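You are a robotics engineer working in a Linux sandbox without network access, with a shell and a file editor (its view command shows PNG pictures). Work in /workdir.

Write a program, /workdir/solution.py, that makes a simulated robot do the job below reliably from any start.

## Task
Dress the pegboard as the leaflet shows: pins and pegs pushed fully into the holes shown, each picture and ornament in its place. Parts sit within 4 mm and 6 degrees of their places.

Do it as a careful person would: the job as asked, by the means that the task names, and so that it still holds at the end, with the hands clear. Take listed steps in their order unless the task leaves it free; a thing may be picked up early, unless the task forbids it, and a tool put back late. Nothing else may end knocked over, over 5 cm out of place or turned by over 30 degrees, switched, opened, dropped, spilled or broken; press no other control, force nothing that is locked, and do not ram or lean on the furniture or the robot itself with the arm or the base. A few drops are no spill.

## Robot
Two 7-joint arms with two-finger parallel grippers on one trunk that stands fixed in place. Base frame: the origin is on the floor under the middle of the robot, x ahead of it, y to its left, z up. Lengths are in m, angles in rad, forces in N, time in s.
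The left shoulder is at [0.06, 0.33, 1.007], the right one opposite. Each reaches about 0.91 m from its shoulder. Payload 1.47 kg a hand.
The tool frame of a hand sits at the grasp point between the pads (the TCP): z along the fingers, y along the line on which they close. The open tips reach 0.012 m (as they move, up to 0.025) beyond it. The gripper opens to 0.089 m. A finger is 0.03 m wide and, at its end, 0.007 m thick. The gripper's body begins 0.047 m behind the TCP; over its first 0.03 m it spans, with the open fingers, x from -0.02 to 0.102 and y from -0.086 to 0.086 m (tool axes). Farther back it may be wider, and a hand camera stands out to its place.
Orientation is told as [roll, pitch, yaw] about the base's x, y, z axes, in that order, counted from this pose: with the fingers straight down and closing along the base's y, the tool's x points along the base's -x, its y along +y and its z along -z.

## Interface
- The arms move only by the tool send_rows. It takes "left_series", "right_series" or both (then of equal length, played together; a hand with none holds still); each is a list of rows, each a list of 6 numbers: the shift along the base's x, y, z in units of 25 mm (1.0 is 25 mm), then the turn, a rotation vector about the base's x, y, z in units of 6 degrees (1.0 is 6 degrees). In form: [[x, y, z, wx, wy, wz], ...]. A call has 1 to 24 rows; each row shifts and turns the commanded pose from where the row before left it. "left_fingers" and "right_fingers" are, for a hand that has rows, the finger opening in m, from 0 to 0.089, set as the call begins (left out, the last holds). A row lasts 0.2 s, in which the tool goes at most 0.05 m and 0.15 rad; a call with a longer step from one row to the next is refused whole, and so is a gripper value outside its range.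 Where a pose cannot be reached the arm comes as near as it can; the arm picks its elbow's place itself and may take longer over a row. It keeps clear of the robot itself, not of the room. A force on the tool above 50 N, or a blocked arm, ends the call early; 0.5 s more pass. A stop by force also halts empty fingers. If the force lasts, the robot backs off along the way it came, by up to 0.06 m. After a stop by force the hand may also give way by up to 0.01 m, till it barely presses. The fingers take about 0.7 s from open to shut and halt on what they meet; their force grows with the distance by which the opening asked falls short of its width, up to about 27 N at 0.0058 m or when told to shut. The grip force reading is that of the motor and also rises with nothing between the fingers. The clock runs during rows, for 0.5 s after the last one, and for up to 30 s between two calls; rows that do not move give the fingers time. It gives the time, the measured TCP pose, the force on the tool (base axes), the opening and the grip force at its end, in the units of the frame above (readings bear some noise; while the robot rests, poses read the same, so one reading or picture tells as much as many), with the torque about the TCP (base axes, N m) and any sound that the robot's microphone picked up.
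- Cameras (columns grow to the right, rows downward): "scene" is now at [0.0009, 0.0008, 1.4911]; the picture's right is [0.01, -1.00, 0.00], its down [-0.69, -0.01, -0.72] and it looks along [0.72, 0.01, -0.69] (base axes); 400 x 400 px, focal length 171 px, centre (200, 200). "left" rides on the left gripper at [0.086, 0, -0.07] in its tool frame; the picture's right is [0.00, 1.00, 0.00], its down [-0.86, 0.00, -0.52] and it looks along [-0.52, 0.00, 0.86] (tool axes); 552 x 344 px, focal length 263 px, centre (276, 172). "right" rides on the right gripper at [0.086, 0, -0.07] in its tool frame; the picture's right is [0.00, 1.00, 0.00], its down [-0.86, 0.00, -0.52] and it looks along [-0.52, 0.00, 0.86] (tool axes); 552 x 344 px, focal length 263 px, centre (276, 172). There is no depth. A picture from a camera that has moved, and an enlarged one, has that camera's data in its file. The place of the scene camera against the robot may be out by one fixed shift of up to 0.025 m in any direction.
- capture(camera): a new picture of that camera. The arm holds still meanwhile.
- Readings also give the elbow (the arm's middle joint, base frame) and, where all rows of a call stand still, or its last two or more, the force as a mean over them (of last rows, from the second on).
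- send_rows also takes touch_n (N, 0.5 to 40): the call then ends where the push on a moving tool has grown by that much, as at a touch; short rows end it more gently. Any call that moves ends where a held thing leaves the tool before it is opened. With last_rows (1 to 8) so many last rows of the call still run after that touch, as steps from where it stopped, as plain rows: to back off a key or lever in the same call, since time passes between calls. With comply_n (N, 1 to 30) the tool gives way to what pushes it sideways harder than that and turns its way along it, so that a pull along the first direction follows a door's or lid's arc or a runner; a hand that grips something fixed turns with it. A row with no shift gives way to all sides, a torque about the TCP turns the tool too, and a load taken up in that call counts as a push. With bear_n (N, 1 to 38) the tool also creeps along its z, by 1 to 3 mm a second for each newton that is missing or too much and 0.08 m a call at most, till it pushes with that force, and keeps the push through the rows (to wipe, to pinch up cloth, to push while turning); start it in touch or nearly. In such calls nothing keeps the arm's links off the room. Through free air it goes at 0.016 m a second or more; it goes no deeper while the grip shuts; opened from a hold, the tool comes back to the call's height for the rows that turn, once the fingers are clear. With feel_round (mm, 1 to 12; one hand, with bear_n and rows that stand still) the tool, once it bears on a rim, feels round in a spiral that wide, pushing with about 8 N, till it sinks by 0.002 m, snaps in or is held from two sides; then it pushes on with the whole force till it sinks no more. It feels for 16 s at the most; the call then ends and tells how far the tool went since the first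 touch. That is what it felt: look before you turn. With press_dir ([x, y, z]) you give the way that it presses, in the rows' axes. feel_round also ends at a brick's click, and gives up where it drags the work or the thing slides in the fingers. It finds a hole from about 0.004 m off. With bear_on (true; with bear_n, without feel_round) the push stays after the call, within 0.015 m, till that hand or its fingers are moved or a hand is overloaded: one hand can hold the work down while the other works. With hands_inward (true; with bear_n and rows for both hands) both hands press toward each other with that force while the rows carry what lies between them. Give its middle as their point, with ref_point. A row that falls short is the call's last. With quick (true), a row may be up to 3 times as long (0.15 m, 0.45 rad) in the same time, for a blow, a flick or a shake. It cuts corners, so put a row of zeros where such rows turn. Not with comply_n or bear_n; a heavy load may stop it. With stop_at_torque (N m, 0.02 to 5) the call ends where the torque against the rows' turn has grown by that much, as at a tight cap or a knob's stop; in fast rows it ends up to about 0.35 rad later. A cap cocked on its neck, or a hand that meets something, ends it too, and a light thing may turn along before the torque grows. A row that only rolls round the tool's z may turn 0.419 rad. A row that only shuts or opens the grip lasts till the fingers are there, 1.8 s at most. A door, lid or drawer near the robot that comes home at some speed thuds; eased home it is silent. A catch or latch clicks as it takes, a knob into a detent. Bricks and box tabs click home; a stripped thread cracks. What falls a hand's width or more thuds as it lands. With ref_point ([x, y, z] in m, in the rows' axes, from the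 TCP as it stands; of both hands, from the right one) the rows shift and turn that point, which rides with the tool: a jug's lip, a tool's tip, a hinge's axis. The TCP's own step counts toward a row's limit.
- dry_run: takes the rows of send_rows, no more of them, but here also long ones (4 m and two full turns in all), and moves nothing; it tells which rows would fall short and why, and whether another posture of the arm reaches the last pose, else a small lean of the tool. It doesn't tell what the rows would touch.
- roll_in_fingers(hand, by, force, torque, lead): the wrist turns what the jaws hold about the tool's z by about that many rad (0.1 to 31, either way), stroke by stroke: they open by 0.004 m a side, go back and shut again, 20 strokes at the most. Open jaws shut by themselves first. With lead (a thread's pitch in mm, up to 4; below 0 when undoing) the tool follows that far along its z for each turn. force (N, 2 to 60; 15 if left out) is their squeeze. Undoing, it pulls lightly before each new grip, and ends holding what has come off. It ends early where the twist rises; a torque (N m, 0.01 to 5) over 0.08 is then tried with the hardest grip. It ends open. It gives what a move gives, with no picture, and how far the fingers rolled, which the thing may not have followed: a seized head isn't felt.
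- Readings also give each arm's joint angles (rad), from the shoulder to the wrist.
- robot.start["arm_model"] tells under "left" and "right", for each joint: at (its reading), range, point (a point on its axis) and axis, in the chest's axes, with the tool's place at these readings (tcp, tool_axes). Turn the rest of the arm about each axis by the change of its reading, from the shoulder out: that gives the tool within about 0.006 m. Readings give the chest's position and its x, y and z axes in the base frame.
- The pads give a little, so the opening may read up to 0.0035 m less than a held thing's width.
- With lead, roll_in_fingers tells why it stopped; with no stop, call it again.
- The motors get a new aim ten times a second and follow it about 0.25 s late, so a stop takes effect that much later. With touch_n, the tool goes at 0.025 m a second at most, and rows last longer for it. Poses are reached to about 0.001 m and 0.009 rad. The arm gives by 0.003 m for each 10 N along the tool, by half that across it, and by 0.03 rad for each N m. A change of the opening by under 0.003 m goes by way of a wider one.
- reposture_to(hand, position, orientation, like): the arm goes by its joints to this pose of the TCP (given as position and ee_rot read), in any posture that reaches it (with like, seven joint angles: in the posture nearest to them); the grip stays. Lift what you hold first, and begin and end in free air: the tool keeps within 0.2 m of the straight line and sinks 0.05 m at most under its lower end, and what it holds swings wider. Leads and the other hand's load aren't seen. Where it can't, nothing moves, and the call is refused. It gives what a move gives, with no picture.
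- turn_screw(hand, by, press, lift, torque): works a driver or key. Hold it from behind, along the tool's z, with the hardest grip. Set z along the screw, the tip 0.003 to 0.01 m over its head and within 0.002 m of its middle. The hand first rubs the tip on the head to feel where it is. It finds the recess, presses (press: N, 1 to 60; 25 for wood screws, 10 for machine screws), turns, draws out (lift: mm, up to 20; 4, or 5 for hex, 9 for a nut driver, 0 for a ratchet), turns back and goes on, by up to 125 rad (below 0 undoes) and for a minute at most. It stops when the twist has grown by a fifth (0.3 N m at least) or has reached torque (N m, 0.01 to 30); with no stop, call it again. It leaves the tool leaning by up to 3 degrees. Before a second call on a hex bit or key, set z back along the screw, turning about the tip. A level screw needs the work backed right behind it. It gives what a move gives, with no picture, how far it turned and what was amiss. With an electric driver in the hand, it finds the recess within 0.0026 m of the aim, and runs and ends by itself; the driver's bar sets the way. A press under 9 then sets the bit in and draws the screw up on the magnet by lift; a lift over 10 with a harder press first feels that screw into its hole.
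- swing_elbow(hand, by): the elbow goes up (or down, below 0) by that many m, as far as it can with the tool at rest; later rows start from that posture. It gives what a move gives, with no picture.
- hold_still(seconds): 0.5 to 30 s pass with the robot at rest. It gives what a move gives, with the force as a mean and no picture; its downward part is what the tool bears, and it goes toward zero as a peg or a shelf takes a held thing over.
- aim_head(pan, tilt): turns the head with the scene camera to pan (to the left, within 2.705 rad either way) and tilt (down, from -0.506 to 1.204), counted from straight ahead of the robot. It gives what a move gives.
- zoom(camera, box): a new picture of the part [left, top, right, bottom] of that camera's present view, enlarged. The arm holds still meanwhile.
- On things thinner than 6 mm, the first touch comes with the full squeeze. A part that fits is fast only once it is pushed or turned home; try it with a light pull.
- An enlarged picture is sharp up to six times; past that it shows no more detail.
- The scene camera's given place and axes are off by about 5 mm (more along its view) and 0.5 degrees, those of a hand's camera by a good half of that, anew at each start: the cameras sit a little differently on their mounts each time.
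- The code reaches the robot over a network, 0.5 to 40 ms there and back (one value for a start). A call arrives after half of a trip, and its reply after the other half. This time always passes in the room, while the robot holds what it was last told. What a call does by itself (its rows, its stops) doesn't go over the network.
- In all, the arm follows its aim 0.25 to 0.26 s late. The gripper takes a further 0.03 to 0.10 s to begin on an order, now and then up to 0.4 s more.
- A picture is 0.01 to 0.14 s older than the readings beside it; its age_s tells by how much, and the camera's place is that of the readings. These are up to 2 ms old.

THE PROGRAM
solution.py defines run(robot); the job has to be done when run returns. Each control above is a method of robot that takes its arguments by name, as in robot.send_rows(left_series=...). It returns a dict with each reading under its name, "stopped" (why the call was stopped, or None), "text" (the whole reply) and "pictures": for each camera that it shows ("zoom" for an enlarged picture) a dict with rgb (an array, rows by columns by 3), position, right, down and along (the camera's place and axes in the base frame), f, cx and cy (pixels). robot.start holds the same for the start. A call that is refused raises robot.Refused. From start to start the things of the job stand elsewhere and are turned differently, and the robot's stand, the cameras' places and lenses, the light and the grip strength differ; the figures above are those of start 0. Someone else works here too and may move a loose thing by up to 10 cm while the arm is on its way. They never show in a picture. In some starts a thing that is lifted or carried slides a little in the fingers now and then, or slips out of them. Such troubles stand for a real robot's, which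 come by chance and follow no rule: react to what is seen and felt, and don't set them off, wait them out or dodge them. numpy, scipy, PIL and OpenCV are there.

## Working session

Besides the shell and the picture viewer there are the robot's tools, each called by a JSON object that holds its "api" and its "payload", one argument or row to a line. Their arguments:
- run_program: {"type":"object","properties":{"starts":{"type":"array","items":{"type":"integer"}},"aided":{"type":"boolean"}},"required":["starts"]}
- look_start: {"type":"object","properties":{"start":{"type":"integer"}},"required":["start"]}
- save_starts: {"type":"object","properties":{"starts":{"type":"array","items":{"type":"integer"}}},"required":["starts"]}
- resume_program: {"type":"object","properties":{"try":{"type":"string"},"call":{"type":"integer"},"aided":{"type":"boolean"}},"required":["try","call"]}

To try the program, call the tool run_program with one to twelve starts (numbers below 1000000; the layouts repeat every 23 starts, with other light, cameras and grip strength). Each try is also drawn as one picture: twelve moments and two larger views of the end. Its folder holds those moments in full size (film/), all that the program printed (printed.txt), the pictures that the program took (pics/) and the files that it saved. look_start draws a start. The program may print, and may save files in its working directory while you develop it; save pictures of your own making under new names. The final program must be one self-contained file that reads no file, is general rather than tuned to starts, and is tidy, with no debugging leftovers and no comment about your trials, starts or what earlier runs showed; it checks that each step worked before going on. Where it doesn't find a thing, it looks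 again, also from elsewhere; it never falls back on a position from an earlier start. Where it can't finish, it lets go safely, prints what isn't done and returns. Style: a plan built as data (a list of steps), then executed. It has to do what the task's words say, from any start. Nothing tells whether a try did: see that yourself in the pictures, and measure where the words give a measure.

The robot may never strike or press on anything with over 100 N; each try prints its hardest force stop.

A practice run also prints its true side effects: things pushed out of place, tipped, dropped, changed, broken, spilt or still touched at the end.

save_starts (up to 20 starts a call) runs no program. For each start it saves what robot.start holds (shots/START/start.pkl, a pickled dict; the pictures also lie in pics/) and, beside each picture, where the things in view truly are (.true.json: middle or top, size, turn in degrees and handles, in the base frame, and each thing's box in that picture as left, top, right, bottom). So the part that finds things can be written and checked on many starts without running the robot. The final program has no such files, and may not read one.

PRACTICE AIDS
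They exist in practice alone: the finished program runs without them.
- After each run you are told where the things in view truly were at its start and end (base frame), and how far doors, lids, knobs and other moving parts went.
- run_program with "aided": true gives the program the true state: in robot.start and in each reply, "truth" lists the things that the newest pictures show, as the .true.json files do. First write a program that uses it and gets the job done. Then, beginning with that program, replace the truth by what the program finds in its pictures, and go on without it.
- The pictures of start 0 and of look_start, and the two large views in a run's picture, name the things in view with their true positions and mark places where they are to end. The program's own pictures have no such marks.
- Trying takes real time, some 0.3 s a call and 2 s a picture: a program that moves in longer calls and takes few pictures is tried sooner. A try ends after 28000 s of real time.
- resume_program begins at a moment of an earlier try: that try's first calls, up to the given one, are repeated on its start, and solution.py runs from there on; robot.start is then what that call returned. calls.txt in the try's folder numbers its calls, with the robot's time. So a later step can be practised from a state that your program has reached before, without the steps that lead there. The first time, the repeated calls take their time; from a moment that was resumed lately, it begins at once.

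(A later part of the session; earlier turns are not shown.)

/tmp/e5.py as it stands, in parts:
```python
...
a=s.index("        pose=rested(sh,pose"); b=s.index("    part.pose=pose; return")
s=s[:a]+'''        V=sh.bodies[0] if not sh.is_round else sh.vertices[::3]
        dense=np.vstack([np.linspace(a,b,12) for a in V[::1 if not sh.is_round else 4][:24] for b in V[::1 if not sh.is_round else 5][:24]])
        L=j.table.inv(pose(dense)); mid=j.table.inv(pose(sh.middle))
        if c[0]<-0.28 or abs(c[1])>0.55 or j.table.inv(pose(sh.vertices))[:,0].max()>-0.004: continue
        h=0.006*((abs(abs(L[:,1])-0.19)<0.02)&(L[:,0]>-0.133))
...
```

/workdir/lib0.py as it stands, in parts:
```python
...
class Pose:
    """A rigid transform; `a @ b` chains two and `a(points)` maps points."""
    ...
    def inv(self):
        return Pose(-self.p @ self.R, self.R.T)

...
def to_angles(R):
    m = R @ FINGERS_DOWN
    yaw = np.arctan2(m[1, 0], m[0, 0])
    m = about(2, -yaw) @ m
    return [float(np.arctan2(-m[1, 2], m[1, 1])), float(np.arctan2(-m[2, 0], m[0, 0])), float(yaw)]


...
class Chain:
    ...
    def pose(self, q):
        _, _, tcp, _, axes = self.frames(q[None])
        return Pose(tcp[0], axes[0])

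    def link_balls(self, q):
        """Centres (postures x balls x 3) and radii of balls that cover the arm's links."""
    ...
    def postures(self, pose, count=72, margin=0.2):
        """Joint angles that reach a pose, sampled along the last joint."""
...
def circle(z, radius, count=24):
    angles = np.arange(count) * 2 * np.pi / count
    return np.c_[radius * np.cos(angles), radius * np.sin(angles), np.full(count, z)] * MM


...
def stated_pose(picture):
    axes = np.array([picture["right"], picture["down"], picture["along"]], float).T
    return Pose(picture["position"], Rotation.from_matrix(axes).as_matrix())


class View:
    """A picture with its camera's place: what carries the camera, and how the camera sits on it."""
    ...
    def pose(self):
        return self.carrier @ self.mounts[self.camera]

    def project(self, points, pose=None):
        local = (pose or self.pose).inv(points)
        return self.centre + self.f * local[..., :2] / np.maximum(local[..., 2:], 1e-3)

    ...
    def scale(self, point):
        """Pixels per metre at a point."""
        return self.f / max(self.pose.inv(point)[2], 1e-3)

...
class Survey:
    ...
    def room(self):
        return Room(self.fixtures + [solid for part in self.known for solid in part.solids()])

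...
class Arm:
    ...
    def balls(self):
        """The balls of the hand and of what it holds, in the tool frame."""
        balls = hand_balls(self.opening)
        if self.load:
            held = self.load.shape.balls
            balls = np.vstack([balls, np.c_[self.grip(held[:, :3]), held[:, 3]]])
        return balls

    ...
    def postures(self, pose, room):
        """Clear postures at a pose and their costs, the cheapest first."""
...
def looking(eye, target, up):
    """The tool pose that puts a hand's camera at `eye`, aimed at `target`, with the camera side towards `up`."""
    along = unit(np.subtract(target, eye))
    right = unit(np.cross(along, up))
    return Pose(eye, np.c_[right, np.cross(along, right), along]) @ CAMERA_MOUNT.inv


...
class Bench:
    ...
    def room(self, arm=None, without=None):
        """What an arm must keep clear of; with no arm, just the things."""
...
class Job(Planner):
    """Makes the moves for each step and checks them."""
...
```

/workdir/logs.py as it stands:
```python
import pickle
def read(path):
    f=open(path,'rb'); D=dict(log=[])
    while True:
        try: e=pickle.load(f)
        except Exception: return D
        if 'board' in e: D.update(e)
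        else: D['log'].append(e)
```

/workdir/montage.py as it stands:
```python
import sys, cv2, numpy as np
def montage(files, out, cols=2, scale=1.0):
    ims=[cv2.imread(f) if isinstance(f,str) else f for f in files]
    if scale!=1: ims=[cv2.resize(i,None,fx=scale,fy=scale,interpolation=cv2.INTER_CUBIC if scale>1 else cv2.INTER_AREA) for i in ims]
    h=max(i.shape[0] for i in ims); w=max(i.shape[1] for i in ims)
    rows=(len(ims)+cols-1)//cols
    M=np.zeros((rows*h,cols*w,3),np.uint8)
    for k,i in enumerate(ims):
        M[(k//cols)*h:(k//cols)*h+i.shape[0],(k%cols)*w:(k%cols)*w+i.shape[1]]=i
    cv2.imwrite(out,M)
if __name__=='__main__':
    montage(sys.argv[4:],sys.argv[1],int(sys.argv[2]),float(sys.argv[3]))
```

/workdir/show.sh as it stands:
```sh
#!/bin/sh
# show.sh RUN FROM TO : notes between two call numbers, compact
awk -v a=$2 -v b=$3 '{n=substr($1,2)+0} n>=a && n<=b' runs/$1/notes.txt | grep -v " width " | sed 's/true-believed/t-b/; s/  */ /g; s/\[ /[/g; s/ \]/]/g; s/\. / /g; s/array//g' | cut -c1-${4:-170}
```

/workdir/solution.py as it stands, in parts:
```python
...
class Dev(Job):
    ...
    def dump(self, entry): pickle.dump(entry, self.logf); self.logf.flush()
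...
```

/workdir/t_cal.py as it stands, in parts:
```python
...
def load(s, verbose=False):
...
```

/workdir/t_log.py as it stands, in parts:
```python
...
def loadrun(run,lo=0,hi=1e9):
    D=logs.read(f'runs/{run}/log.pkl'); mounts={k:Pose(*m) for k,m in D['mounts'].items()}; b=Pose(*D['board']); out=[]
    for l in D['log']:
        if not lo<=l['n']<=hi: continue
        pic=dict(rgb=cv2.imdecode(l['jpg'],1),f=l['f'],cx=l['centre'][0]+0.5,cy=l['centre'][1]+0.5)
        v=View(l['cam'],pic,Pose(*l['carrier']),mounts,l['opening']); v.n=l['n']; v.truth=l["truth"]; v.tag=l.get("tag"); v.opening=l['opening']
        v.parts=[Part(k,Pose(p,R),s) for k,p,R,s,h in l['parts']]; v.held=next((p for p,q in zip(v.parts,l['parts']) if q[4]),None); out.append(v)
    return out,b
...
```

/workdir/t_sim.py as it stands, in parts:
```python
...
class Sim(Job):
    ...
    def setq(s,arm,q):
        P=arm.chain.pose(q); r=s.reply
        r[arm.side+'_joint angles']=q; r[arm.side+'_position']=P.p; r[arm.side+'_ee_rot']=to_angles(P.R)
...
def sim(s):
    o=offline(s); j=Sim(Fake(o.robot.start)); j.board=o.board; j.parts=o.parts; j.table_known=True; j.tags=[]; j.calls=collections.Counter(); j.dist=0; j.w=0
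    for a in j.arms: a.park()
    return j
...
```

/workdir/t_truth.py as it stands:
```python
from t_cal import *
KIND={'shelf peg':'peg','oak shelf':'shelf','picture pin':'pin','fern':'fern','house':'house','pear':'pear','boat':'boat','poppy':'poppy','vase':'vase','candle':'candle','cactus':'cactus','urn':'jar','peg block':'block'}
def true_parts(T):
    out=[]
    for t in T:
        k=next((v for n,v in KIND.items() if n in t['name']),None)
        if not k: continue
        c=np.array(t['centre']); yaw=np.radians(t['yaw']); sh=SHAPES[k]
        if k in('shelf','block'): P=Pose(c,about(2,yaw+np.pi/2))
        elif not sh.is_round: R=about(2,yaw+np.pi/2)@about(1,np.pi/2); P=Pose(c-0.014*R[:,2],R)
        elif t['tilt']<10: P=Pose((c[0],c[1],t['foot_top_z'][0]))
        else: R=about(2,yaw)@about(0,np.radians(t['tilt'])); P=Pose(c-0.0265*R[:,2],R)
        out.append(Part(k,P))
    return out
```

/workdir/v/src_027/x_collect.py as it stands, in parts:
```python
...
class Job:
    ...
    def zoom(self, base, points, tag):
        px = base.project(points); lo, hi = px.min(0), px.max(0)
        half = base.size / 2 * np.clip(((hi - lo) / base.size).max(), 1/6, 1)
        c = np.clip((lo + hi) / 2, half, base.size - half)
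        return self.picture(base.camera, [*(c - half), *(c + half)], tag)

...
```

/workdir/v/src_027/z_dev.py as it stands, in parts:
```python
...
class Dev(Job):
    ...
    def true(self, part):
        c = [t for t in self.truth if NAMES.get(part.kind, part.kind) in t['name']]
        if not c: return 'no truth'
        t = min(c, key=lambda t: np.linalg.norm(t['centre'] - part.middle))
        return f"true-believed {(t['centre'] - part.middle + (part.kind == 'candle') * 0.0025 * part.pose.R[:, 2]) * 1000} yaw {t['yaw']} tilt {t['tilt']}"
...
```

{"api": "run_program", "payload": {
  "starts": [12,13,14,15,16],
  "aided": false
}}

```text
start 12: the program ran to its end; ended at 1236 s after 853 calls; force stops 0; side effects: none; picture: runs/027_start12/film.png
truly, at the start (base frame, m): black shelf peg middle [0.622, -0.229, 0.794], turned -87.0 degrees; black shelf peg middle [0.625, -0.277, 0.794], turned -87.0 degrees; black shelf peg middle [0.627, -0.325, 0.794], turned -87.0 degrees; black shelf peg middle [0.629, -0.372, 0.794], turned -87.0 degrees; little oak shelf middle [0.584, -0.078, 0.749], turned -95.0 degrees; little oak shelf middle [0.753, 0.067, 0.749], turned 87.0 degrees; brass picture pin middle [0.672, 0.083, 0.766], turned 75.0 degrees; black-framed fern miniature middle [0.596, 0.35, 0.748], turned -91.0 degrees; brass picture pin middle [0.546, -0.225, 0.766], turned -133.0 degrees; gold-framed house miniature middle [0.601, 0.187, 0.748], turned -90.0 degrees; brass picture pin middle [0.656, -0.018, 0.766], turned 69.0 degrees; white-framed pear miniature middle [0.577, 0.081, 0.748], turned -108.0 degrees; brass picture pin middle [0.53, -0.294, 0.766], turned -134.0 degrees; red-framed boat miniature middle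 [0.631, 0.503, 0.748], turned -106.0 degrees; brass picture pin middle [0.682, -0.278, 0.766], turned 70.0 degrees; green-framed poppy miniature middle [0.596, 0.266, 0.748], turned -90.0 degrees
truly, at the end (base frame, m): black shelf peg middle [0.785, -0.035, 0.974], turned 102.0 degrees; black shelf peg middle [0.785, 0.095, 0.834], turned 92.0 degrees; black shelf peg middle [0.785, 0.225, 0.834], turned 86.0 degrees; black shelf peg middle [0.785, -0.165, 0.974], turned 103.0 degrees; little oak shelf middle [0.776, 0.161, 0.842], turned -90.0 degrees; little oak shelf middle [0.776, -0.099, 0.982], turned -90.0 degrees; brass picture pin middle [0.8, -0.165, 0.904], turned -102.0 degrees; black-framed fern miniature middle [0.797, 0.226, 1.0], turned -90.0 degrees; brass picture pin middle [0.8, 0.225, 1.044], turned 92.0 degrees; gold-framed house miniature middle [0.797, 0.095, 1.0], turned -90.0 degrees; brass picture pin middle [0.8, -0.035, 0.905], turned -92.0 degrees; white-framed pear miniature middle [0.796, 0.032, 0.943], turned -90.0 degrees; brass picture pin middle [0.8, 0.03, 0.975], turned -96.0 degrees; red-framed boat miniature middle [0.796, -0.034, 0.86], turned -90.0 degrees; brass picture pin middle [0.8, 0.095, 1.044], turned 83.0 degrees; green-framed poppy miniature middle [0.796, -0.165, 0.86], turned -90.0 degrees
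not done: []

start 13: the program ran to its end; ended at 1505 s after 1004 calls; force stops 0; side effects: none; picture: runs/027_start13/film.png
truly, at the start (base frame, m): black shelf peg middle [0.627, -0.257, 0.794], turned -91.0 degrees; black shelf peg middle [0.626, -0.305, 0.794], turned -91.0 degrees; black shelf peg middle [0.625, -0.353, 0.794], turned -91.0 degrees; black shelf peg middle [0.624, -0.401, 0.794], turned -91.0 degrees; little oak shelf middle [0.659, -0.082, 0.749], turned -95.0 degrees; little oak shelf middle [0.764, -0.054, 0.749], turned 89.0 degrees; brass picture pin middle [0.565, -0.474, 0.766], turned 81.0 degrees; black-framed fern miniature middle [0.599, 0.311, 0.748], turned -92.0 degrees; brass picture pin middle [0.702, -0.437, 0.766], turned 74.0 degrees; gold-framed house miniature middle [0.574, 0.138, 0.748], turned -91.0 degrees; brass picture pin middle [0.774, -0.202, 0.772], turned -79.0 degrees; white-framed pear miniature middle [0.577, 0.058, 0.748], turned -83.0 degrees; brass picture pin middle [0.649, -0.45, 0.766], turned -34.0 degrees; red-framed boat miniature middle [0.606, 0.403, 0.748], turned -98.0 degrees; brass picture pin middle [0.52, -0.223, 0.766], turned 103.0 degrees; green-framed poppy miniature middle [0.578, 0.228, 0.748], turned -96.0 degrees
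truly, at the end (base frame, m): black shelf peg middle [0.785, -0.216, 0.974], turned 94.0 degrees; black shelf peg middle [0.785, -0.085, 0.974], turned 94.0 degrees; black shelf peg middle [0.785, 0.046, 0.834], turned 101.0 degrees; black shelf peg middle [0.785, 0.176, 0.834], turned -91.0 degrees; little oak shelf middle [0.776, 0.111, 0.842], turned -90.0 degrees; little oak shelf middle [0.776, -0.151, 0.982], turned 90.0 degrees; brass picture pin middle [0.8, -0.215, 0.904], turned -95.0 degrees; black-framed fern miniature middle [0.797, 0.174, 1.0], turned -90.0 degrees; brass picture pin middle [0.8, -0.085, 0.904], turned -90.0 degrees; gold-framed house miniature middle [0.796, 0.046, 1.0], turned -89.0 degrees; brass picture pin middle [0.8, 0.175, 1.044], turned -92.0 degrees; white-framed pear miniature middle [0.796, -0.019, 0.943], turned -90.0 degrees; brass picture pin middle [0.8, -0.019, 0.974], turned 88.0 degrees; red-framed boat miniature middle [0.796, -0.084, 0.86], turned -89.0 degrees; brass picture pin middle [0.8, 0.045, 1.044], turned 77.0 degrees; green-framed poppy miniature middle [0.797, -0.215, 0.86], turned -90.0 degrees
SETBACK the house slipped out of the fingers
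not done: []

start 14: the program ran to its end; ended at 1275 s after 894 calls; force stops 0; side effects: none; picture: runs/027_start14/film.png
truly, at the start (base frame, m): black shelf peg middle [0.604, -0.303, 0.794], turned -92.0 degrees; black shelf peg middle [0.602, -0.351, 0.794], turned -92.0 degrees; black shelf peg middle [0.6, -0.399, 0.794], turned -92.0 degrees; black shelf peg middle [0.598, -0.447, 0.794], turned -92.0 degrees; little oak shelf middle [0.575, -0.14, 0.749], turned -89.0 degrees; little oak shelf middle [0.65, -0.146, 0.749], turned -89.0 degrees; brass picture pin middle [0.534, 0.032, 0.766], turned 4.0 degrees; black-framed fern miniature middle [0.579, 0.256, 0.748], turned -96.0 degrees; brass picture pin middle [0.739, -0.317, 0.766], turned 47.0 degrees; gold-framed house miniature middle [0.601, 0.087, 0.748], turned -90.0 degrees; brass picture pin middle [0.728, -0.455, 0.766], turned 7.0 degrees; white-framed pear miniature middle [0.58, 0.003, 0.748], turned -82.0 degrees; brass picture pin middle [0.74, -0.413, 0.766], turned 117.0 degrees; red-framed boat miniature middle [0.581, 0.348, 0.748], turned -100.0 degrees; brass picture pin middle [0.648, -0.348, 0.766], turned 105.0 degrees; green-framed poppy miniature middle [0.593, 0.171, 0.748], turned -93.0 degrees
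truly, at the end (base frame, m): black shelf peg middle [0.785, -0.135, 0.974], turned 92.0 degrees; black shelf peg middle [0.785, 0.125, 0.834], turned 92.0 degrees; black shelf peg middle [0.785, -0.005, 0.834], turned 86.0 degrees; black shelf peg middle [0.785, -0.265, 0.974], turned 103.0 degrees; little oak shelf middle [0.777, -0.199, 0.982], turned -90.0 degrees; little oak shelf middle [0.777, 0.06, 0.842], turned -90.0 degrees; brass picture pin middle [0.8, -0.265, 0.905], turned -88.0 degrees; black-framed fern miniature middle [0.797, 0.126, 1.0], turned -90.0 degrees; brass picture pin middle [0.8, 0.125, 1.045], turned 51.0 degrees; gold-framed house miniature middle [0.796, -0.005, 1.0], turned -90.0 degrees; brass picture pin middle [0.8, -0.07, 0.974], turned 77.0 degrees; white-framed pear miniature middle [0.797, -0.069, 0.943], turned -90.0 degrees; brass picture pin middle [0.8, -0.005, 1.045], turned -90.0 degrees; red-framed boat miniature middle [0.797, -0.134, 0.86], turned -90.0 degrees; brass picture pin middle [0.8, -0.135, 0.905], turned -89.0 degrees; green-framed poppy miniature middle [0.797, -0.267, 0.86], turned -90.0 degrees
not done: []

start 15: the program ran to its end; ended at 1560 s after 1044 calls; force stops 0; side effects: none; picture: runs/027_start15/film.png
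truly, at the start (base frame, m): black shelf peg middle [0.62, -0.302, 0.794], turned -88.0 degrees; black shelf peg middle [0.622, -0.35, 0.794], turned -88.0 degrees; black shelf peg middle [0.623, -0.398, 0.794], turned -88.0 degrees; black shelf peg middle [0.625, -0.446, 0.794], turned -88.0 degrees; little oak shelf middle [0.577, -0.137, 0.749], turned -85.0 degrees; little oak shelf middle [0.668, -0.14, 0.749], turned -90.0 degrees; brass picture pin middle [0.703, -0.494, 0.766], turned -101.0 degrees; black-framed fern miniature middle [0.614, 0.273, 0.748], turned -92.0 degrees; brass picture pin middle [0.552, -0.415, 0.766], turned 153.0 degrees; gold-framed house miniature middle [0.576, 0.087, 0.748], turned -92.0 degrees; brass picture pin middle [0.524, -0.466, 0.766], turned 116.0 degrees; white-framed pear miniature middle [0.631, 0.003, 0.748], turned -78.0 degrees; brass picture pin middle [0.514, -0.235, 0.766], turned 53.0 degrees; red-framed boat miniature middle [0.737, 0.401, 0.748], turned -88.0 degrees; brass picture pin middle [0.728, -0.311, 0.748], turned -1.0 degrees; green-framed poppy miniature middle [0.612, 0.184, 0.748], turned -88.0 degrees
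truly, at the end (base frame, m): black shelf peg middle [0.785, -0.135, 0.974], turned 91.0 degrees; black shelf peg middle [0.785, 0.126, 0.834], turned 91.0 degrees; black shelf peg middle [0.785, -0.004, 0.834], turned 90.0 degrees; little oak shelf middle [0.777, -0.199, 0.982], turned -90.0 degrees; little oak shelf middle [0.777, 0.06, 0.842], turned 90.0 degrees; brass picture pin middle [0.8, -0.265, 0.904], turned 89.0 degrees; black-framed fern miniature middle [0.797, 0.124, 1.0], turned -90.0 degrees; brass picture pin middle [0.8, -0.005, 1.044], turned -93.0 degrees; gold-framed house miniature middle [0.796, -0.004, 1.0], turned -90.0 degrees; brass picture pin middle [0.8, -0.135, 0.904], turned -92.0 degrees; white-framed pear miniature middle [0.796, -0.071, 0.943], turned -90.0 degrees; brass picture pin middle [0.8, -0.07, 0.974], turned 84.0 degrees; red-framed boat miniature middle [0.797, -0.134, 0.86], turned -90.0 degrees; brass picture pin middle [0.8, 0.125, 1.044], turned 93.0 degrees; green-framed poppy miniature middle [0.797, -0.265, 0.86], turned -90.0 degrees; little blue vase middle [0.774, 0.106, 0.881], turned -15.0 degrees
SETBACK the hand met something on its way to the house
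not done: []

start 16: the program ran to its end; ended at 1941 s after 1236 calls; force stops 0; side effects: none; picture: runs/027_start16/film.png
truly, at the start (base frame, m): black shelf peg middle [0.594, -0.214, 0.794], turned -85.0 degrees; black shelf peg middle [0.598, -0.262, 0.794], turned -85.0 degrees; black shelf peg middle [0.602, -0.309, 0.794], turned -85.0 degrees; black shelf peg middle [0.606, -0.357, 0.794], turned -85.0 degrees; little oak shelf middle [0.585, -0.052, 0.749], turned 89.0 degrees; little oak shelf middle [0.742, 0.009, 0.749], turned 92.0 degrees; brass picture pin middle [0.624, -0.217, 0.766], turned -109.0 degrees; black-framed fern miniature middle [0.62, 0.355, 0.748], turned -85.0 degrees; brass picture pin middle [0.697, -0.233, 0.766], turned -173.0 degrees; gold-framed house miniature middle [0.578, 0.194, 0.748], turned -90.0 degrees; brass picture pin middle [0.755, -0.288, 0.766], turned -63.0 degrees; white-framed pear miniature middle [0.597, 0.115, 0.748], turned -75.0 degrees; brass picture pin middle [0.631, -0.406, 0.766], turned 150.0 degrees; red-framed boat miniature middle [0.582, 0.44, 0.748], turned -85.0 degrees; brass picture pin middle [0.601, -0.475, 0.766], turned -152.0 degrees; green-framed poppy miniature middle [0.588, 0.271, 0.748], turned -92.0 degrees
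truly, at the end (base frame, m): black shelf peg middle [0.785, -0.166, 0.974], turned 79.0 degrees; black shelf peg middle [0.785, 0.095, 0.834], turned 91.0 degrees; black shelf peg middle [0.785, 0.225, 0.834], turned 88.0 degrees; black shelf peg middle [0.785, -0.035, 0.974], turned 94.0 degrees; little oak shelf middle [0.777, 0.159, 0.842], turned -90.0 degrees; little oak shelf middle [0.776, -0.101, 0.982], turned -90.0 degrees; brass picture pin middle [0.8, 0.225, 1.044], turned 91.0 degrees; black-framed fern miniature middle [0.797, 0.225, 1.0], turned -90.0 degrees; brass picture pin middle [0.8, -0.035, 0.904], turned -93.0 degrees; gold-framed house miniature middle [0.797, 0.094, 1.0], turned -90.0 degrees; brass picture pin middle [0.8, 0.095, 1.045], turned 92.0 degrees; white-framed pear miniature middle [0.796, 0.03, 0.943], turned -90.0 degrees; brass picture pin middle [0.8, 0.03, 0.974], turned -89.0 degrees; red-framed boat miniature middle [0.796, -0.035, 0.86], turned -90.0 degrees; brass picture pin middle [0.8, -0.165, 0.904], turned 93.0 degrees; green-framed poppy miniature middle [0.796, -0.165, 0.86], turned -90.0 degrees
SETBACK the hand met something on its way to the pin
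SETBACK the hand met something on its way to the pin
SETBACK the hand met something on its way to the pin
SETBACK the hand met something on its way to the pin
SETBACK the hand met something on its way to the pin
SETBACK the hand met something on its way to the pin
not done: []
```

```bash
cd /workdir && python odd.py 027 2>&1 | sed 's/ no truth//' | cut -c1-140; cat > t_end.py <<'E'
import sys,glob,cv2,logs
from montage import montage
ims=[]
for run in sorted(glob.glob(f'runs/{sys.argv[1]}*')):
    l=logs.read(run+'/log.pkl')['log'][-1]; im=cv2.imdecode(l['jpg'],1)[:,:,::-1].copy(); cv2.putText(im,run[5:],(3,15),0,0.5,(255,255,0)); ims.append(im)
montage(ims,'v/a.png',3,1.0)
E
python t_end.py 027
```

```text
== runs/027_start12
[60 102s] pick pin [0.7 0.2 0.] share 0.49 
[489 721s] pick peg [1.9 -3.6 0.] share 0.66 
[566 832s] DRAG shelf -0.13 -0.07 
[608 914s] SEEK shelf 0.67 z [0 0 1.] 
end offsets: 
== runs/027_start13
[271 397s] stop send_rows stopped in row 7 (right hand): the held thing left the tool; t 
[271 399s] SETBACK the house slipped out of the fingers 
[303 461s] SEEK house 0.6 z [1 -0 0.] 
[356 551s] grip [-4.7 0 2.] [0 3 0.] 0.66 boat
[358 551s] grip [-4.6 -0 1.8] [0 3.1 -0.] 0.69 boat
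[359 563s] fit boat -0.065 -0.14 
[405 627s] SHIFT poppy -0.195 -0.14 
[475 760s] fit poppy -0.195 -0.14 
[559 880s] pressed off F [-2 -0.8 0.2] w 0.2 
[625 976s] entered off [-21.4 0.2 -0.9] F [-0.1 1.1 -0.8] w 11.7 peg
[628 979s] fit peg 0.195 -0.21 
[642 992s] placed peg [3.9 -0 -1.] share 0.76 
[694 1065s] DRAG shelf -0.13 -0.07 
[737 1153s] SEEK shelf 0.72 z [0 -0 1.] 
[782 1230s] fit shelf -0.13 -0.07 
[985 1466s] AGAIN pin 
[991 1483s] AGAIN shelf 
end offsets: 
== runs/027_start14
[351 511s] SHIFT poppy -0.195 -0.14 
[760 1106s] SHIFT jar -0.175 -0.07 
end offsets: 
== runs/027_start15
[67 123s] SEEK pin 0.58 z [-0 -1 -0.] 
[195 310s] SHIFT candle 0.195 0.0 
[338 560s] SETBACK the hand met something on its way to the house 
[378 635s] SEEK house 0.62 z [1 -0.1 0.] 
[475 787s] SHIFT poppy -0.195 -0.14 
[891 1391s] SHIFT jar -0.175 -0.07 
end offsets: 
== runs/027_start16
[197 293s] SETBACK the hand met something on its way to the pin 
[233 364s] SEEK shelf 0.77 z [0 -0 1.] 
[242 392s] SETBACK the hand met something on its way to the pin 
[344 596s] SEEK shelf 0.78 z [0 -0 1.] 
[353 624s] SETBACK the hand met something on its way to the pin 
[598 998s] placed peg [2.9 1.2 -0.9] share 0.75 
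[723 1178s] DRAG shelf -0.13 -0.07 
[765 1264s] SEEK shelf 0.75 z [0 -0 1.] 
[765 1264s] DRAG shelf -0.13 -0.07 
[811 1359s] SEEK shelf 0.78 z [0 -0 1.] 
[811 1359s] DRAG shelf -0.13 -0.07 
[852 1457s] SEEK shelf 0.7 z [0 -0 1.] 
end offsets: 
```

View /workdir/v/a.png

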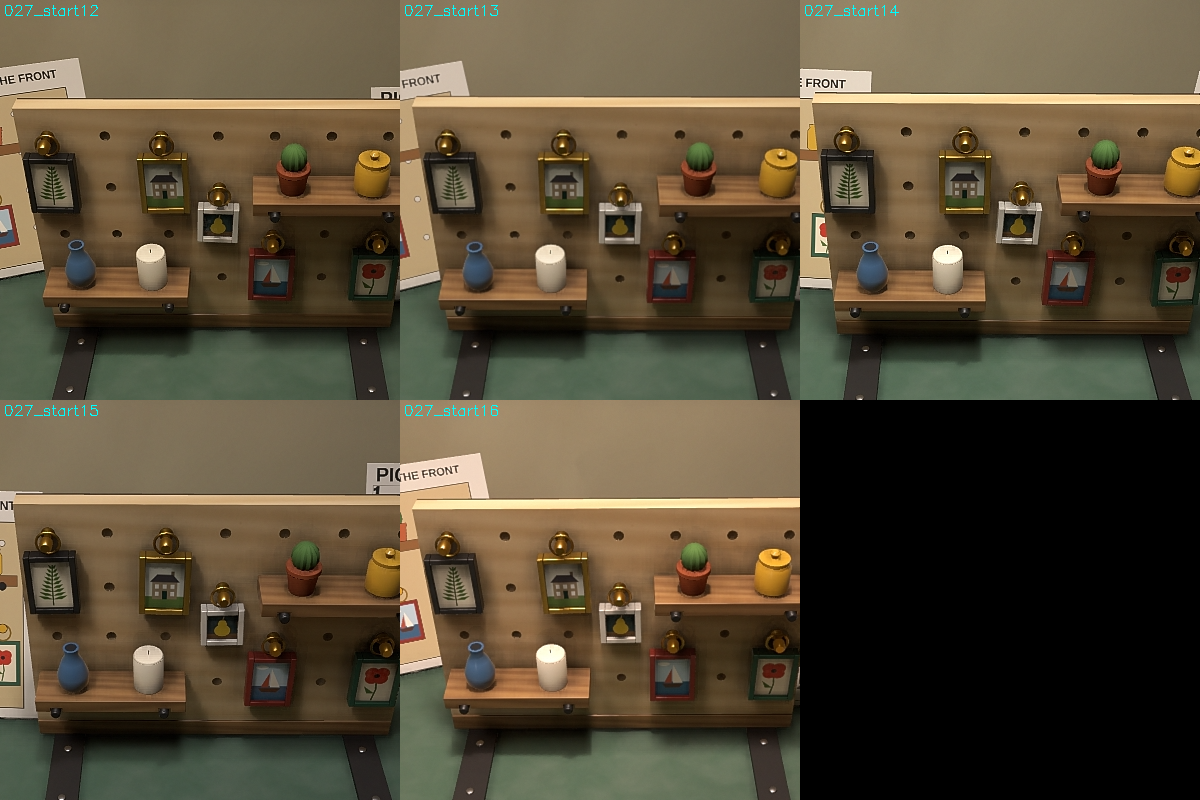

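```bash
cd /workdir && ./show.sh 027_start16 185 470 150 | sed 's/ no truth//' | grep -v "held\|entered\|pushed" | head -50; python t_log.py 027_start16 185 250
```

```text
[188 277s] placed pin [0.1 -0.2 -0.9] share 0.87
[188 277s] PLAN pin 0.195 0.0 | left cost 2.0+2.1 open 19 z[0 -1 -0.2] x[0 -0.2 1.]
[193 287s] pick pin [0.3 0.7 0.] share 0.74
[197 293s] SETBACK the hand met something on its way to the pin
[233 364s] SEEK shelf 0.77 z [0 -0 1.]
[233 364s] SURVEY missing {}
[233 364s] PLAN pin 0.195 0.0 | left cost 2.0+2.4 open 19 z[0 -1 -0.2] x[0 -0.2 1.]
[238 386s] pick pin [-0.2 0.5 0.] share 0.72
[242 392s] SETBACK the hand met something on its way to the pin
[265 424s] SURVEY missing {}
[265 424s] PLAN pin 0.195 0.0 | left cost 2.0+2.3 open 19 z[0 -1 -0.2] x[0 -0.2 1.]
[269 450s] pick pin [0.3 0.6 0.] share 0.69
[273 455s] SETBACK the hand met something on its way to the pin
[296 487s] SURVEY missing {}
[296 487s] PLAN pin 0.195 0.0 | left cost 2.0+2.2 open 19 z[0 -1 -0.2] x[0 -0.2 1.]
[300 513s] pick pin [0.3 1 0.] share 0.72
[303 518s] SETBACK the hand met something on its way to the pin
[344 596s] SEEK shelf 0.78 z [0 -0 1.]
[344 596s] SURVEY missing {}
[344 596s] PLAN pin 0.195 0.0 | left cost 2.0+2.4 open 19 z[0 -1 -0.2] x[0 -0.2 1.]
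[349 619s] pick pin [0.1 0.9 0.] share 0.72
[353 624s] SETBACK the hand met something on its way to the pin
[376 655s] SURVEY missing {}
[376 655s] PLAN pin 0.195 0.0 | left cost 2.0+2.3 open 19 z[0 -1 -0.2] x[0 -0.2 1.]
[380 679s] pick pin [0 0.5 0.] share 0.69
[383 683s] SETBACK the hand met something on its way to the pin
[406 712s] SURVEY missing {}
[406 712s] PLAN pear 0.0 -0.07 | left cost 0.0+0.9 open 60 z[0 0 -1.] x[1 0.3 0.]
[410 734s] pick pear [0.7 0.1 0.] share 0.81
[420 751s] fit pear 0.0 -0.07 | left cost 0.0+0.5 open 68 z[1 -0 -0.] x[0 -0 1.]
[424 755s] grip [-1.1 0 0.3] [-0 0.9 -0.] 0.65
[428 763s] threaded off [1.4 -0.2 7.2] F [-0.6 -0.1 -0.6] w 49.8
[429 765s] lowered off [0.2 0.3 -0.7] F [0.7 0.3 0.2] w 49.8
[435 769s] placed pear [1.2 -0.3 -0.9] share 0.69
[435 769s] PLAN house 0.065 0.0 | left cost 0.0+1.3 open 63 z[0 0 -1.] x[1 0 0.]
[441 780s] pick house [0.7 0.1 0.] share 0.7
[452 797s] fit house 0.065 0.0 | left cost 0.0+0.5 open 76 z[1 -0 0.] x[-0 0 1.]
[456 802s] grip [-0.7 0 0.2] [-0 0.2 -0.] 0.68
[460 809s] threaded off [1.1 0.3 7.2] F [-0.2 0.7 0.3] w 58.0
[461 811s] lowered off [1.2 0.9 -0.5] F [-0.9 0.2 1.1] w 58.0
[467 815s] placed house [2.2 -0.9 -0.7] share 0.68
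[467 815s] PLAN boat -0.065 -0.14 | left cost 0.0+0.4 open 76 z[0 0 -1.] x[1 0.1 0.]
187l 188r 193l 201s 202s 203s 204s 208l 211l 216r 219r 223l 224r 232l 233r 238l 246s 247s 248s 249s
```

```bash
cd /workdir && ./show.sh 027_start16 470 1300 150 | sed 's/ no truth//' | grep "PLAN\|DRAG\|SHIFT\|REVIEW\|SURVEY\|drag" | cut -c1-110; python t_log.py 027_start16 4 0.62 193 202 203 216 219 238 269 300
```

```text
[499 860s] PLAN poppy -0.195 -0.14 | left cost 0.4+0.8 open 68 z[-0.1 0 -1.] x[1 -0 -0.1]
[533 908s] PLAN peg -0.195 -0.07 | left cost 0.4+0.6 open 30 z[0.2 -0.2 -1.] x[0.7 -0.6 0.3]
[564 952s] PLAN peg -0.065 -0.07 | right cost 0.0+0.2 open 30 z[0 0 -1.] x[-0.8 0.6 0.]
[598 998s] PLAN peg 0.065 -0.21 | right cost 0.0+0.4 open 30 z[0 0 -1.] x[-0.5 0.9 0.]
[632 1043s] PLAN peg 0.195 -0.21 | left cost 0.7+0.4 open 30 z[0.3 -0.6 -0.7] x[0.3 -0.6 0.7]
[667 1094s] PLAN shelf 0.13 -0.21 | right cost 0.1+0.2 open 74 z[0 0 -1.] x[-0 -1 0.]
[723 1178s] DRAG shelf -0.13 -0.07 | left cost 0.0+0.3 open 88 z[0.5 0 -0.9] x[-0.9 -0 -0.5]
[733 1208s] dragged off F [0.9 -1.8 7.3] w 70.8
[765 1264s] SURVEY missing {}
[765 1264s] DRAG shelf -0.13 -0.07 | left cost 0.0+0.4 open 88 z[0.3 0 -1.] x[1 0 0.3]
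[774 1300s] dragged off F [0.1 -3 6.9] w 71.4
[811 1359s] SURVEY missing {}
[811 1359s] DRAG shelf -0.13 -0.07 | left cost 0.0+1.5 open 80 z[0.5 0 -0.9] x[0.9 0 0.5]
[820 1399s] dragged off F [2.1 0.3 7.1] w 70.4
[852 1457s] SURVEY missing {}
[852 1457s] PLAN shelf -0.13 -0.07 | left cost 0.1+0.6 open 74 z[-0 0 -1.] x[-0.1 1 0.]
[907 1548s] PLAN vase 0.175 -0.21 | left cost 0.0+0.6 open 56 z[0.6 -0.6 -0.6] x[0.4 -0.4 0.8]
[939 1593s] PLAN candle 0.085 -0.21 | right cost 0.0+0.3 open 54 z[0.8 0.3 -0.6] x[0.5 0.2 0.8]
[974 1642s] PLAN cactus -0.085 -0.07 | left cost 0.0+0.1 open 57 z[0.6 -0.6 -0.6] x[0.4 -0.4 0.8]
[1007 1689s] PLAN jar -0.175 -0.07 | left cost 0.0+0.4 open 58 z[0.6 0.6 -0.6] x[0.4 0.4 0.8]
[1042 1732s] REVIEW
[1110 1801s] SURVEY missing {}
[1110 1801s] PLAN pin 0.195 0.0 | left cost 0.6+1.0 open 24 z[0.7 0 -0.7] x[-0.7 -0 -0.7]
[1140 1847s] PLAN fern 0.195 0.0 | left cost 0.9+0.3 open 76 z[-0.3 -0 -1.] x[1 0.1 -0.3]
[1173 1897s] REVIEW
```

View /workdir/v/a.png

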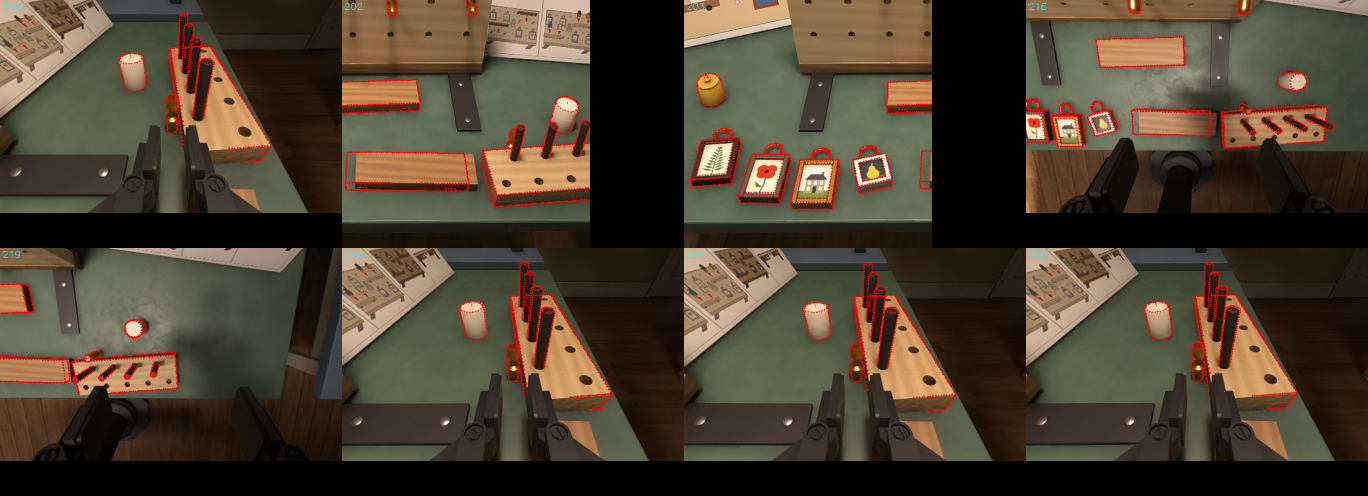

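```bash
cd /workdir && sed -n 192,199p runs/027_start16/calls.txt; cat lib0.py > solution.py; cat >> solution.py <<'E'
import pickle
def run(robot):
    r = robot.start
    print(*[l for l in r['text'].split('\n') if not l.startswith(('right', 'chest', 'head'))][:9], sep='\n')
    pickle.dump({k: v for k, v in r.items() if k != 'pictures'}, open('st.pkl', 'wb'))
    robot.capture(camera='scene'); robot.zoom(camera='scene', box=[130, 170, 300, 340])
    for eye, target in (((0.33, -0.2, 0.83), (0.6, -0.08, 0.79)), ((0.30, -0.1, 0.79), (0.6, -0.04, 0.79))):
        t = looking(eye, target, Z)
        try:
            robot.reposture_to(hand='right', position=t.p.tolist(), orientation=to_angles(t.R))
            robot.capture(camera='right')
        except robot.Refused as e: print(e)
E
```

```text
192 287.4 s send_rows
193 287.4 s capture
194 288.8 s send_rows
195 289.9 s send_rows
196 291.1 s send_rows
197 293.3 s send_rows
198 295.0 s send_rows
199 298.5 s reposture_to
```

{"api": "resume_program", "payload": {
  "try": "027_start16",
  "call": 197,
  "aided": true
}}

```text
start 16: the program ran to its end; ended at 294 s after 4 calls; force stops 0; side effects: none; picture: runs/028_start16/film.png
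truly, at the start (base frame, m): black shelf peg middle [0.594, -0.214, 0.794], turned -85.0 degrees; black shelf peg middle [0.598, -0.262, 0.794], turned -85.0 degrees; black shelf peg middle [0.602, -0.309, 0.794], turned -85.0 degrees; black shelf peg middle [0.606, -0.357, 0.794], turned -85.0 degrees; little oak shelf middle [0.585, -0.052, 0.749], turned 89.0 degrees; little oak shelf middle [0.742, 0.009, 0.749], turned 92.0 degrees; brass picture pin middle [0.624, -0.217, 0.766], turned -109.0 degrees; black-framed fern miniature middle [0.62, 0.355, 0.748], turned -85.0 degrees; brass picture pin middle [0.697, -0.233, 0.766], turned -173.0 degrees; gold-framed house miniature middle [0.578, 0.194, 0.748], turned -90.0 degrees; brass picture pin middle [0.755, -0.288, 0.766], turned -63.0 degrees; white-framed pear miniature middle [0.597, 0.115, 0.748], turned -75.0 degrees; brass picture pin middle [0.631, -0.406, 0.766], turned 150.0 degrees; red-framed boat miniature middle [0.582, 0.44, 0.748], turned -85.0 degrees; brass picture pin middle [0.601, -0.475, 0.766], turned -152.0 degrees; green-framed poppy miniature middle [0.588, 0.271, 0.748], turned -92.0 degrees
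truly, at the end (base frame, m): black shelf peg middle [0.594, -0.214, 0.794], turned -85.0 degrees; black shelf peg middle [0.598, -0.262, 0.794], turned -85.0 degrees; black shelf peg middle [0.602, -0.309, 0.794], turned -85.0 degrees; black shelf peg middle [0.606, -0.357, 0.794], turned -85.0 degrees; little oak shelf middle [0.585, -0.063, 0.749], turned 88.0 degrees; little oak shelf middle [0.742, 0.009, 0.749], turned 92.0 degrees; brass picture pin middle [0.624, -0.217, 0.766], turned -109.0 degrees; black-framed fern miniature middle [0.62, 0.355, 0.748], turned -85.0 degrees; brass picture pin middle [0.8, -0.035, 0.905], turned -93.0 degrees; gold-framed house miniature middle [0.578, 0.194, 0.748], turned -90.0 degrees; brass picture pin middle [0.8, 0.095, 1.045], turned 92.0 degrees; white-framed pear miniature middle [0.597, 0.115, 0.748], turned -75.0 degrees; brass picture pin middle [0.8, 0.03, 0.974], turned -89.0 degrees; red-framed boat miniature middle [0.582, 0.44, 0.748], turned -85.0 degrees; brass picture pin middle [0.8, -0.165, 0.905], turned 93.0 degrees; green-framed poppy miniature middle [0.588, 0.271, 0.748], turned -92.0 degrees
clock: 293.6
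left_position: [0.6224, -0.1929, 0.7935]
left_ee_rot: [0.009, 1.349, 1.574]
left_wrist_force: [0.9, 0.5, 0.1]
left_moment: [-0.01, -0.01, -0.04]
left_grip_width: 0.0185
left_gripper_force: 0.0
left_joint angles: [0.634, 1.145, -0.188, 1.211, 1.913, 1.141, -2.313]
left_elbow: [0.2971, 0.1666, 1.0797]
it found no way there; nothing moved
it found no way there; nothing moved
```

```bash
cd /workdir && ls runs/028_start16/pics runs/028_start16/film; cat > t_q.py <<'E'
from t_sim import *
from t_log import loadrun
np.set_printoptions(precision=3,suppress=True,linewidth=200)
V,b=loadrun('027_start16',190,195); v=V[0]
j=sim(5); j.board=b; j.parts=v.parts; arm=j.arms[0]
q=np.array([0.634, 1.145, -0.188, 1.211, 1.913, 1.141, -2.313]); j.setq(arm,q); j.reply['left_grip_width']=0.0185
print(arm.pose.p,arm.pose.R.T)
B=arm.balls(); C=arm.pose(B[:,:3]); 
for k in range(44,52): print(B[k],C[k],'bottom',round(C[k,2]-B[k,3],3))
c,r=arm.chain.link_balls(q[None]); print(np.c_[c[0],c[0][:,2]-r])
sh=[p for p in j.parts if p.kind=='shelf'][0]
print(arm.pose.inv(np.array([[0.585+a,-0.063+0.09,0.758] for a in (-0.028,0,0.028)])))
E
OMP_NUM_THREADS=1 python t_q.py; python - <<'E'
import cv2,glob,numpy as np
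f=sorted(glob.glob('/workdir/runs/028_start16/pics/*.png')); print(f)
E
```

```text
runs/028_start16/film:
00_0s.png
01_21s.png
02_40s.png
03_66s.png
04_83s.png
05_111s.png
06_131s.png
07_156s.png
08_184s.png
09_230s.png
10_270s.png
11_294s.png

runs/028_start16/pics:
232_scene.json
232_scene.png
233_zoom.json
233_zoom.png
[ 0.623 -0.193  0.794] [[ 0.    -0.22   0.975]
 [-1.     0.004  0.001]
 [-0.004 -0.975 -0.22 ]]
[ 0.     0.    -0.068  0.025] [ 0.623 -0.127  0.809] bottom 0.784
[ 0.     0.    -0.125  0.044] [ 0.623 -0.071  0.822] bottom 0.778
[ 0.     0.    -0.16   0.043] [ 0.623 -0.037  0.829] bottom 0.786
[ 0.     0.    -0.195  0.043] [ 0.624 -0.003  0.837] bottom 0.794
[ 0.     0.    -0.232  0.048] [0.624 0.033 0.845] bottom 0.797
[ 0.088  0.    -0.072  0.022] [ 0.623 -0.142  0.896] bottom 0.874
[ 0.066  0.    -0.088  0.009] [ 0.623 -0.122  0.878] bottom 0.869
[ 0.05   0.    -0.1    0.009] [ 0.623 -0.106  0.865] bottom 0.856
[[0.551 0.041 0.881 0.829]
 [0.585 0.033 0.916 0.864]
 [0.596 0.029 0.87  0.82 ]
 [0.521 0.056 0.947 0.872]
 [0.474 0.075 0.995 0.92 ]
 [0.428 0.094 1.044 0.979]
 [0.381 0.113 1.092 1.027]
 [0.298 0.167 1.081 1.001]
 [0.203 0.232 1.052 0.977]]
[[-0.084  0.067 -0.206]
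 [-0.084  0.039 -0.206]
 [-0.084  0.011 -0.207]]
['/workdir/runs/028_start16/pics/232_scene.png', '/workdir/runs/028_start16/pics/233_zoom.png']
```

View /workdir/runs/028_start16/film.png

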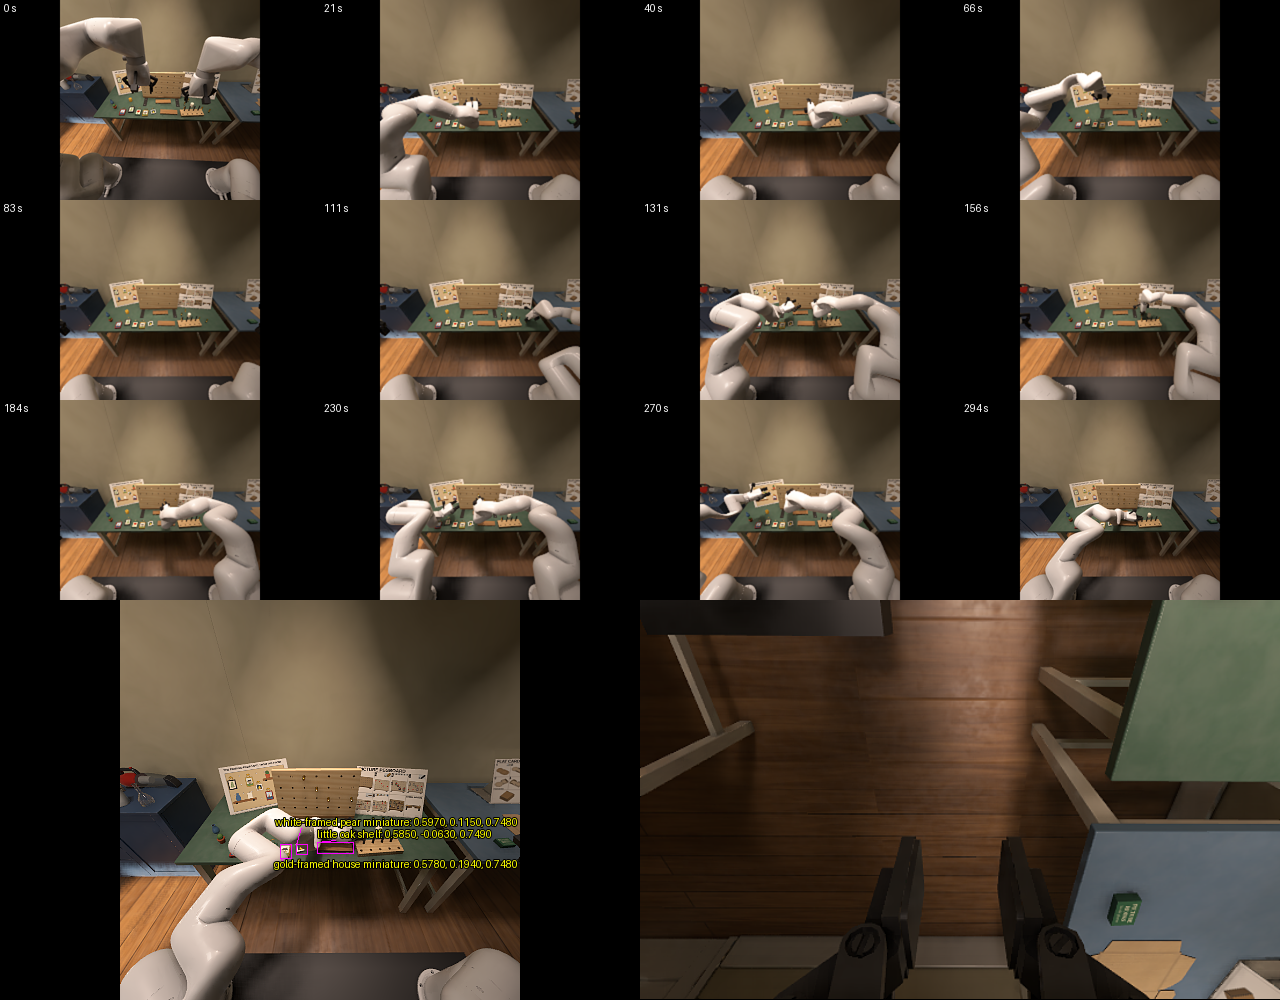

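```bash
cd /workdir && cat lib0.py > solution.py; cat >> solution.py <<'E'
def run(robot):
    j = Job(robot) if 'arm_model' in robot.start else None
    robot.zoom(camera='scene', box=[150, 185, 240, 275])
    import pickle
    st = pickle.load(open('/workdir/shots/5/start.pkl', 'rb')) if False else None
    for eye, target, up, like in LOOKS:
        t = looking(eye, target, up)
        try:
            robot.reposture_to(hand='right', position=t.p.tolist(), orientation=to_angles(t.R), like=like)
            robot.hold_still(seconds=0.5); robot.zoom(camera='right', box=[138, 86, 414, 258])
        except robot.Refused as e: print(e)
E
cat > t_q.py <<'E'
from t_sim import *
j=sim(5); arm=j.arms[1]; L=[]
for eye,target in (((0.35,-0.2,0.80),(0.6,-0.04,0.79)),((0.33,-0.1,0.78),(0.6,-0.02,0.79))):
    for up in (Z,-Z,Y,-Y):
        q,c=arm.postures(looking(eye,target,up),j.room(arm))
        if len(q): L.append((eye,target,up.tolist(),q[0].round(3).tolist())); break
print('LOOKS =',L)
E
OMP_NUM_THREADS=1 python t_q.py | tee -a solution.py; sed -i '/j = Job(robot) if/d; /import pickle$/d; /st = pickle.load/d' solution.py
```

```text
LOOKS = [((0.35, -0.2, 0.8), (0.6, -0.04, 0.79), [0.0, 0.0, 1.0], [-0.158, 1.336, 0.133, 2.342, 2.107, 2.339, 2.533]), ((0.33, -0.1, 0.78), (0.6, -0.02, 0.79), [0.0, 0.0, 1.0], [0.083, 1.54, 0.347, 2.182, 2.485, 2.556, 2.372])]
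```

{"api": "resume_program", "payload": {
  "try": "027_start16",
  "call": 197
}}

```text
start 16: the program ran to its end; ended at 294 s after 3 calls; force stops 0; side effects: none; picture: runs/029_start16/film.png
truly, at the start (base frame, m): black shelf peg middle [0.594, -0.214, 0.794], turned -85.0 degrees; black shelf peg middle [0.598, -0.262, 0.794], turned -85.0 degrees; black shelf peg middle [0.602, -0.309, 0.794], turned -85.0 degrees; black shelf peg middle [0.606, -0.357, 0.794], turned -85.0 degrees; little oak shelf middle [0.585, -0.052, 0.749], turned 89.0 degrees; little oak shelf middle [0.742, 0.009, 0.749], turned 92.0 degrees; brass picture pin middle [0.624, -0.217, 0.766], turned -109.0 degrees; black-framed fern miniature middle [0.62, 0.355, 0.748], turned -85.0 degrees; brass picture pin middle [0.697, -0.233, 0.766], turned -173.0 degrees; gold-framed house miniature middle [0.578, 0.194, 0.748], turned -90.0 degrees; brass picture pin middle [0.755, -0.288, 0.766], turned -63.0 degrees; white-framed pear miniature middle [0.597, 0.115, 0.748], turned -75.0 degrees; brass picture pin middle [0.631, -0.406, 0.766], turned 150.0 degrees; red-framed boat miniature middle [0.582, 0.44, 0.748], turned -85.0 degrees; brass picture pin middle [0.601, -0.475, 0.766], turned -152.0 degrees; green-framed poppy miniature middle [0.588, 0.271, 0.748], turned -92.0 degrees
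truly, at the end (base frame, m): black shelf peg middle [0.594, -0.214, 0.794], turned -85.0 degrees; black shelf peg middle [0.598, -0.262, 0.794], turned -85.0 degrees; black shelf peg middle [0.602, -0.309, 0.794], turned -85.0 degrees; black shelf peg middle [0.606, -0.357, 0.794], turned -85.0 degrees; little oak shelf middle [0.585, -0.063, 0.749], turned 88.0 degrees; little oak shelf middle [0.742, 0.009, 0.749], turned 92.0 degrees; brass picture pin middle [0.624, -0.217, 0.766], turned -109.0 degrees; brass picture pin middle [0.8, -0.035, 0.905], turned -93.0 degrees; gold-framed house miniature middle [0.578, 0.194, 0.748], turned -90.0 degrees; white-framed pear miniature middle [0.597, 0.115, 0.748], turned -75.0 degrees; brass picture pin middle [0.8, 0.03, 0.974], turned -89.0 degrees; brass picture pin middle [0.8, -0.165, 0.905], turned 93.0 degrees; green-framed poppy miniature middle [0.588, 0.271, 0.748], turned -92.0 degrees; little blue vase middle [0.699, 0.607, 0.77], turned 153.0 degrees; little cream candle middle [0.684, -0.314, 0.764], turned 69.0 degrees; little potted cactus middle [0.629, 0.543, 0.77], turned -177.0 degrees
it found no way there; nothing moved
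it found no way there; nothing moved
```

```bash
cd /workdir && cat > t_q.py <<'E'
from t_sim import *
import json,glob
f=sorted(glob.glob('runs/029_start16/pics/*zoom.png'))[0]; d=json.load(open(f[:-3]+'json')); im=cv2.imread(f)
pic=dict(d,rgb=im); 
v=View('scene',pic,stated_pose(pic),{'scene':Pose()})
j=sim(5); arm=j.arms[0]
q=np.array([0.634, 1.145, -0.188, 1.211, 1.913, 1.141, -2.313]); j.setq(arm,q); j.reply['left_grip_width']=0.0185
B=arm.balls(); C=arm.pose(B[:,:3]); c,r=arm.chain.link_balls(q[None])
big=cv2.resize(im,None,fx=1.6,fy=1.6,interpolation=cv2.INTER_CUBIC); o=big.copy()
for p,rad in list(zip(C[44:],B[44:,3]))+list(zip(c[0],r)):
    cv2.circle(o,tuple((v.project(p)*1.6).astype(int)),int(rad*v.scale(p)*1.6),(0,0,255),1)
cv2.imwrite('v/a.png',np.hstack([big,o]))
E
OMP_NUM_THREADS=1 python t_q.py
```

```text
(no output)
```

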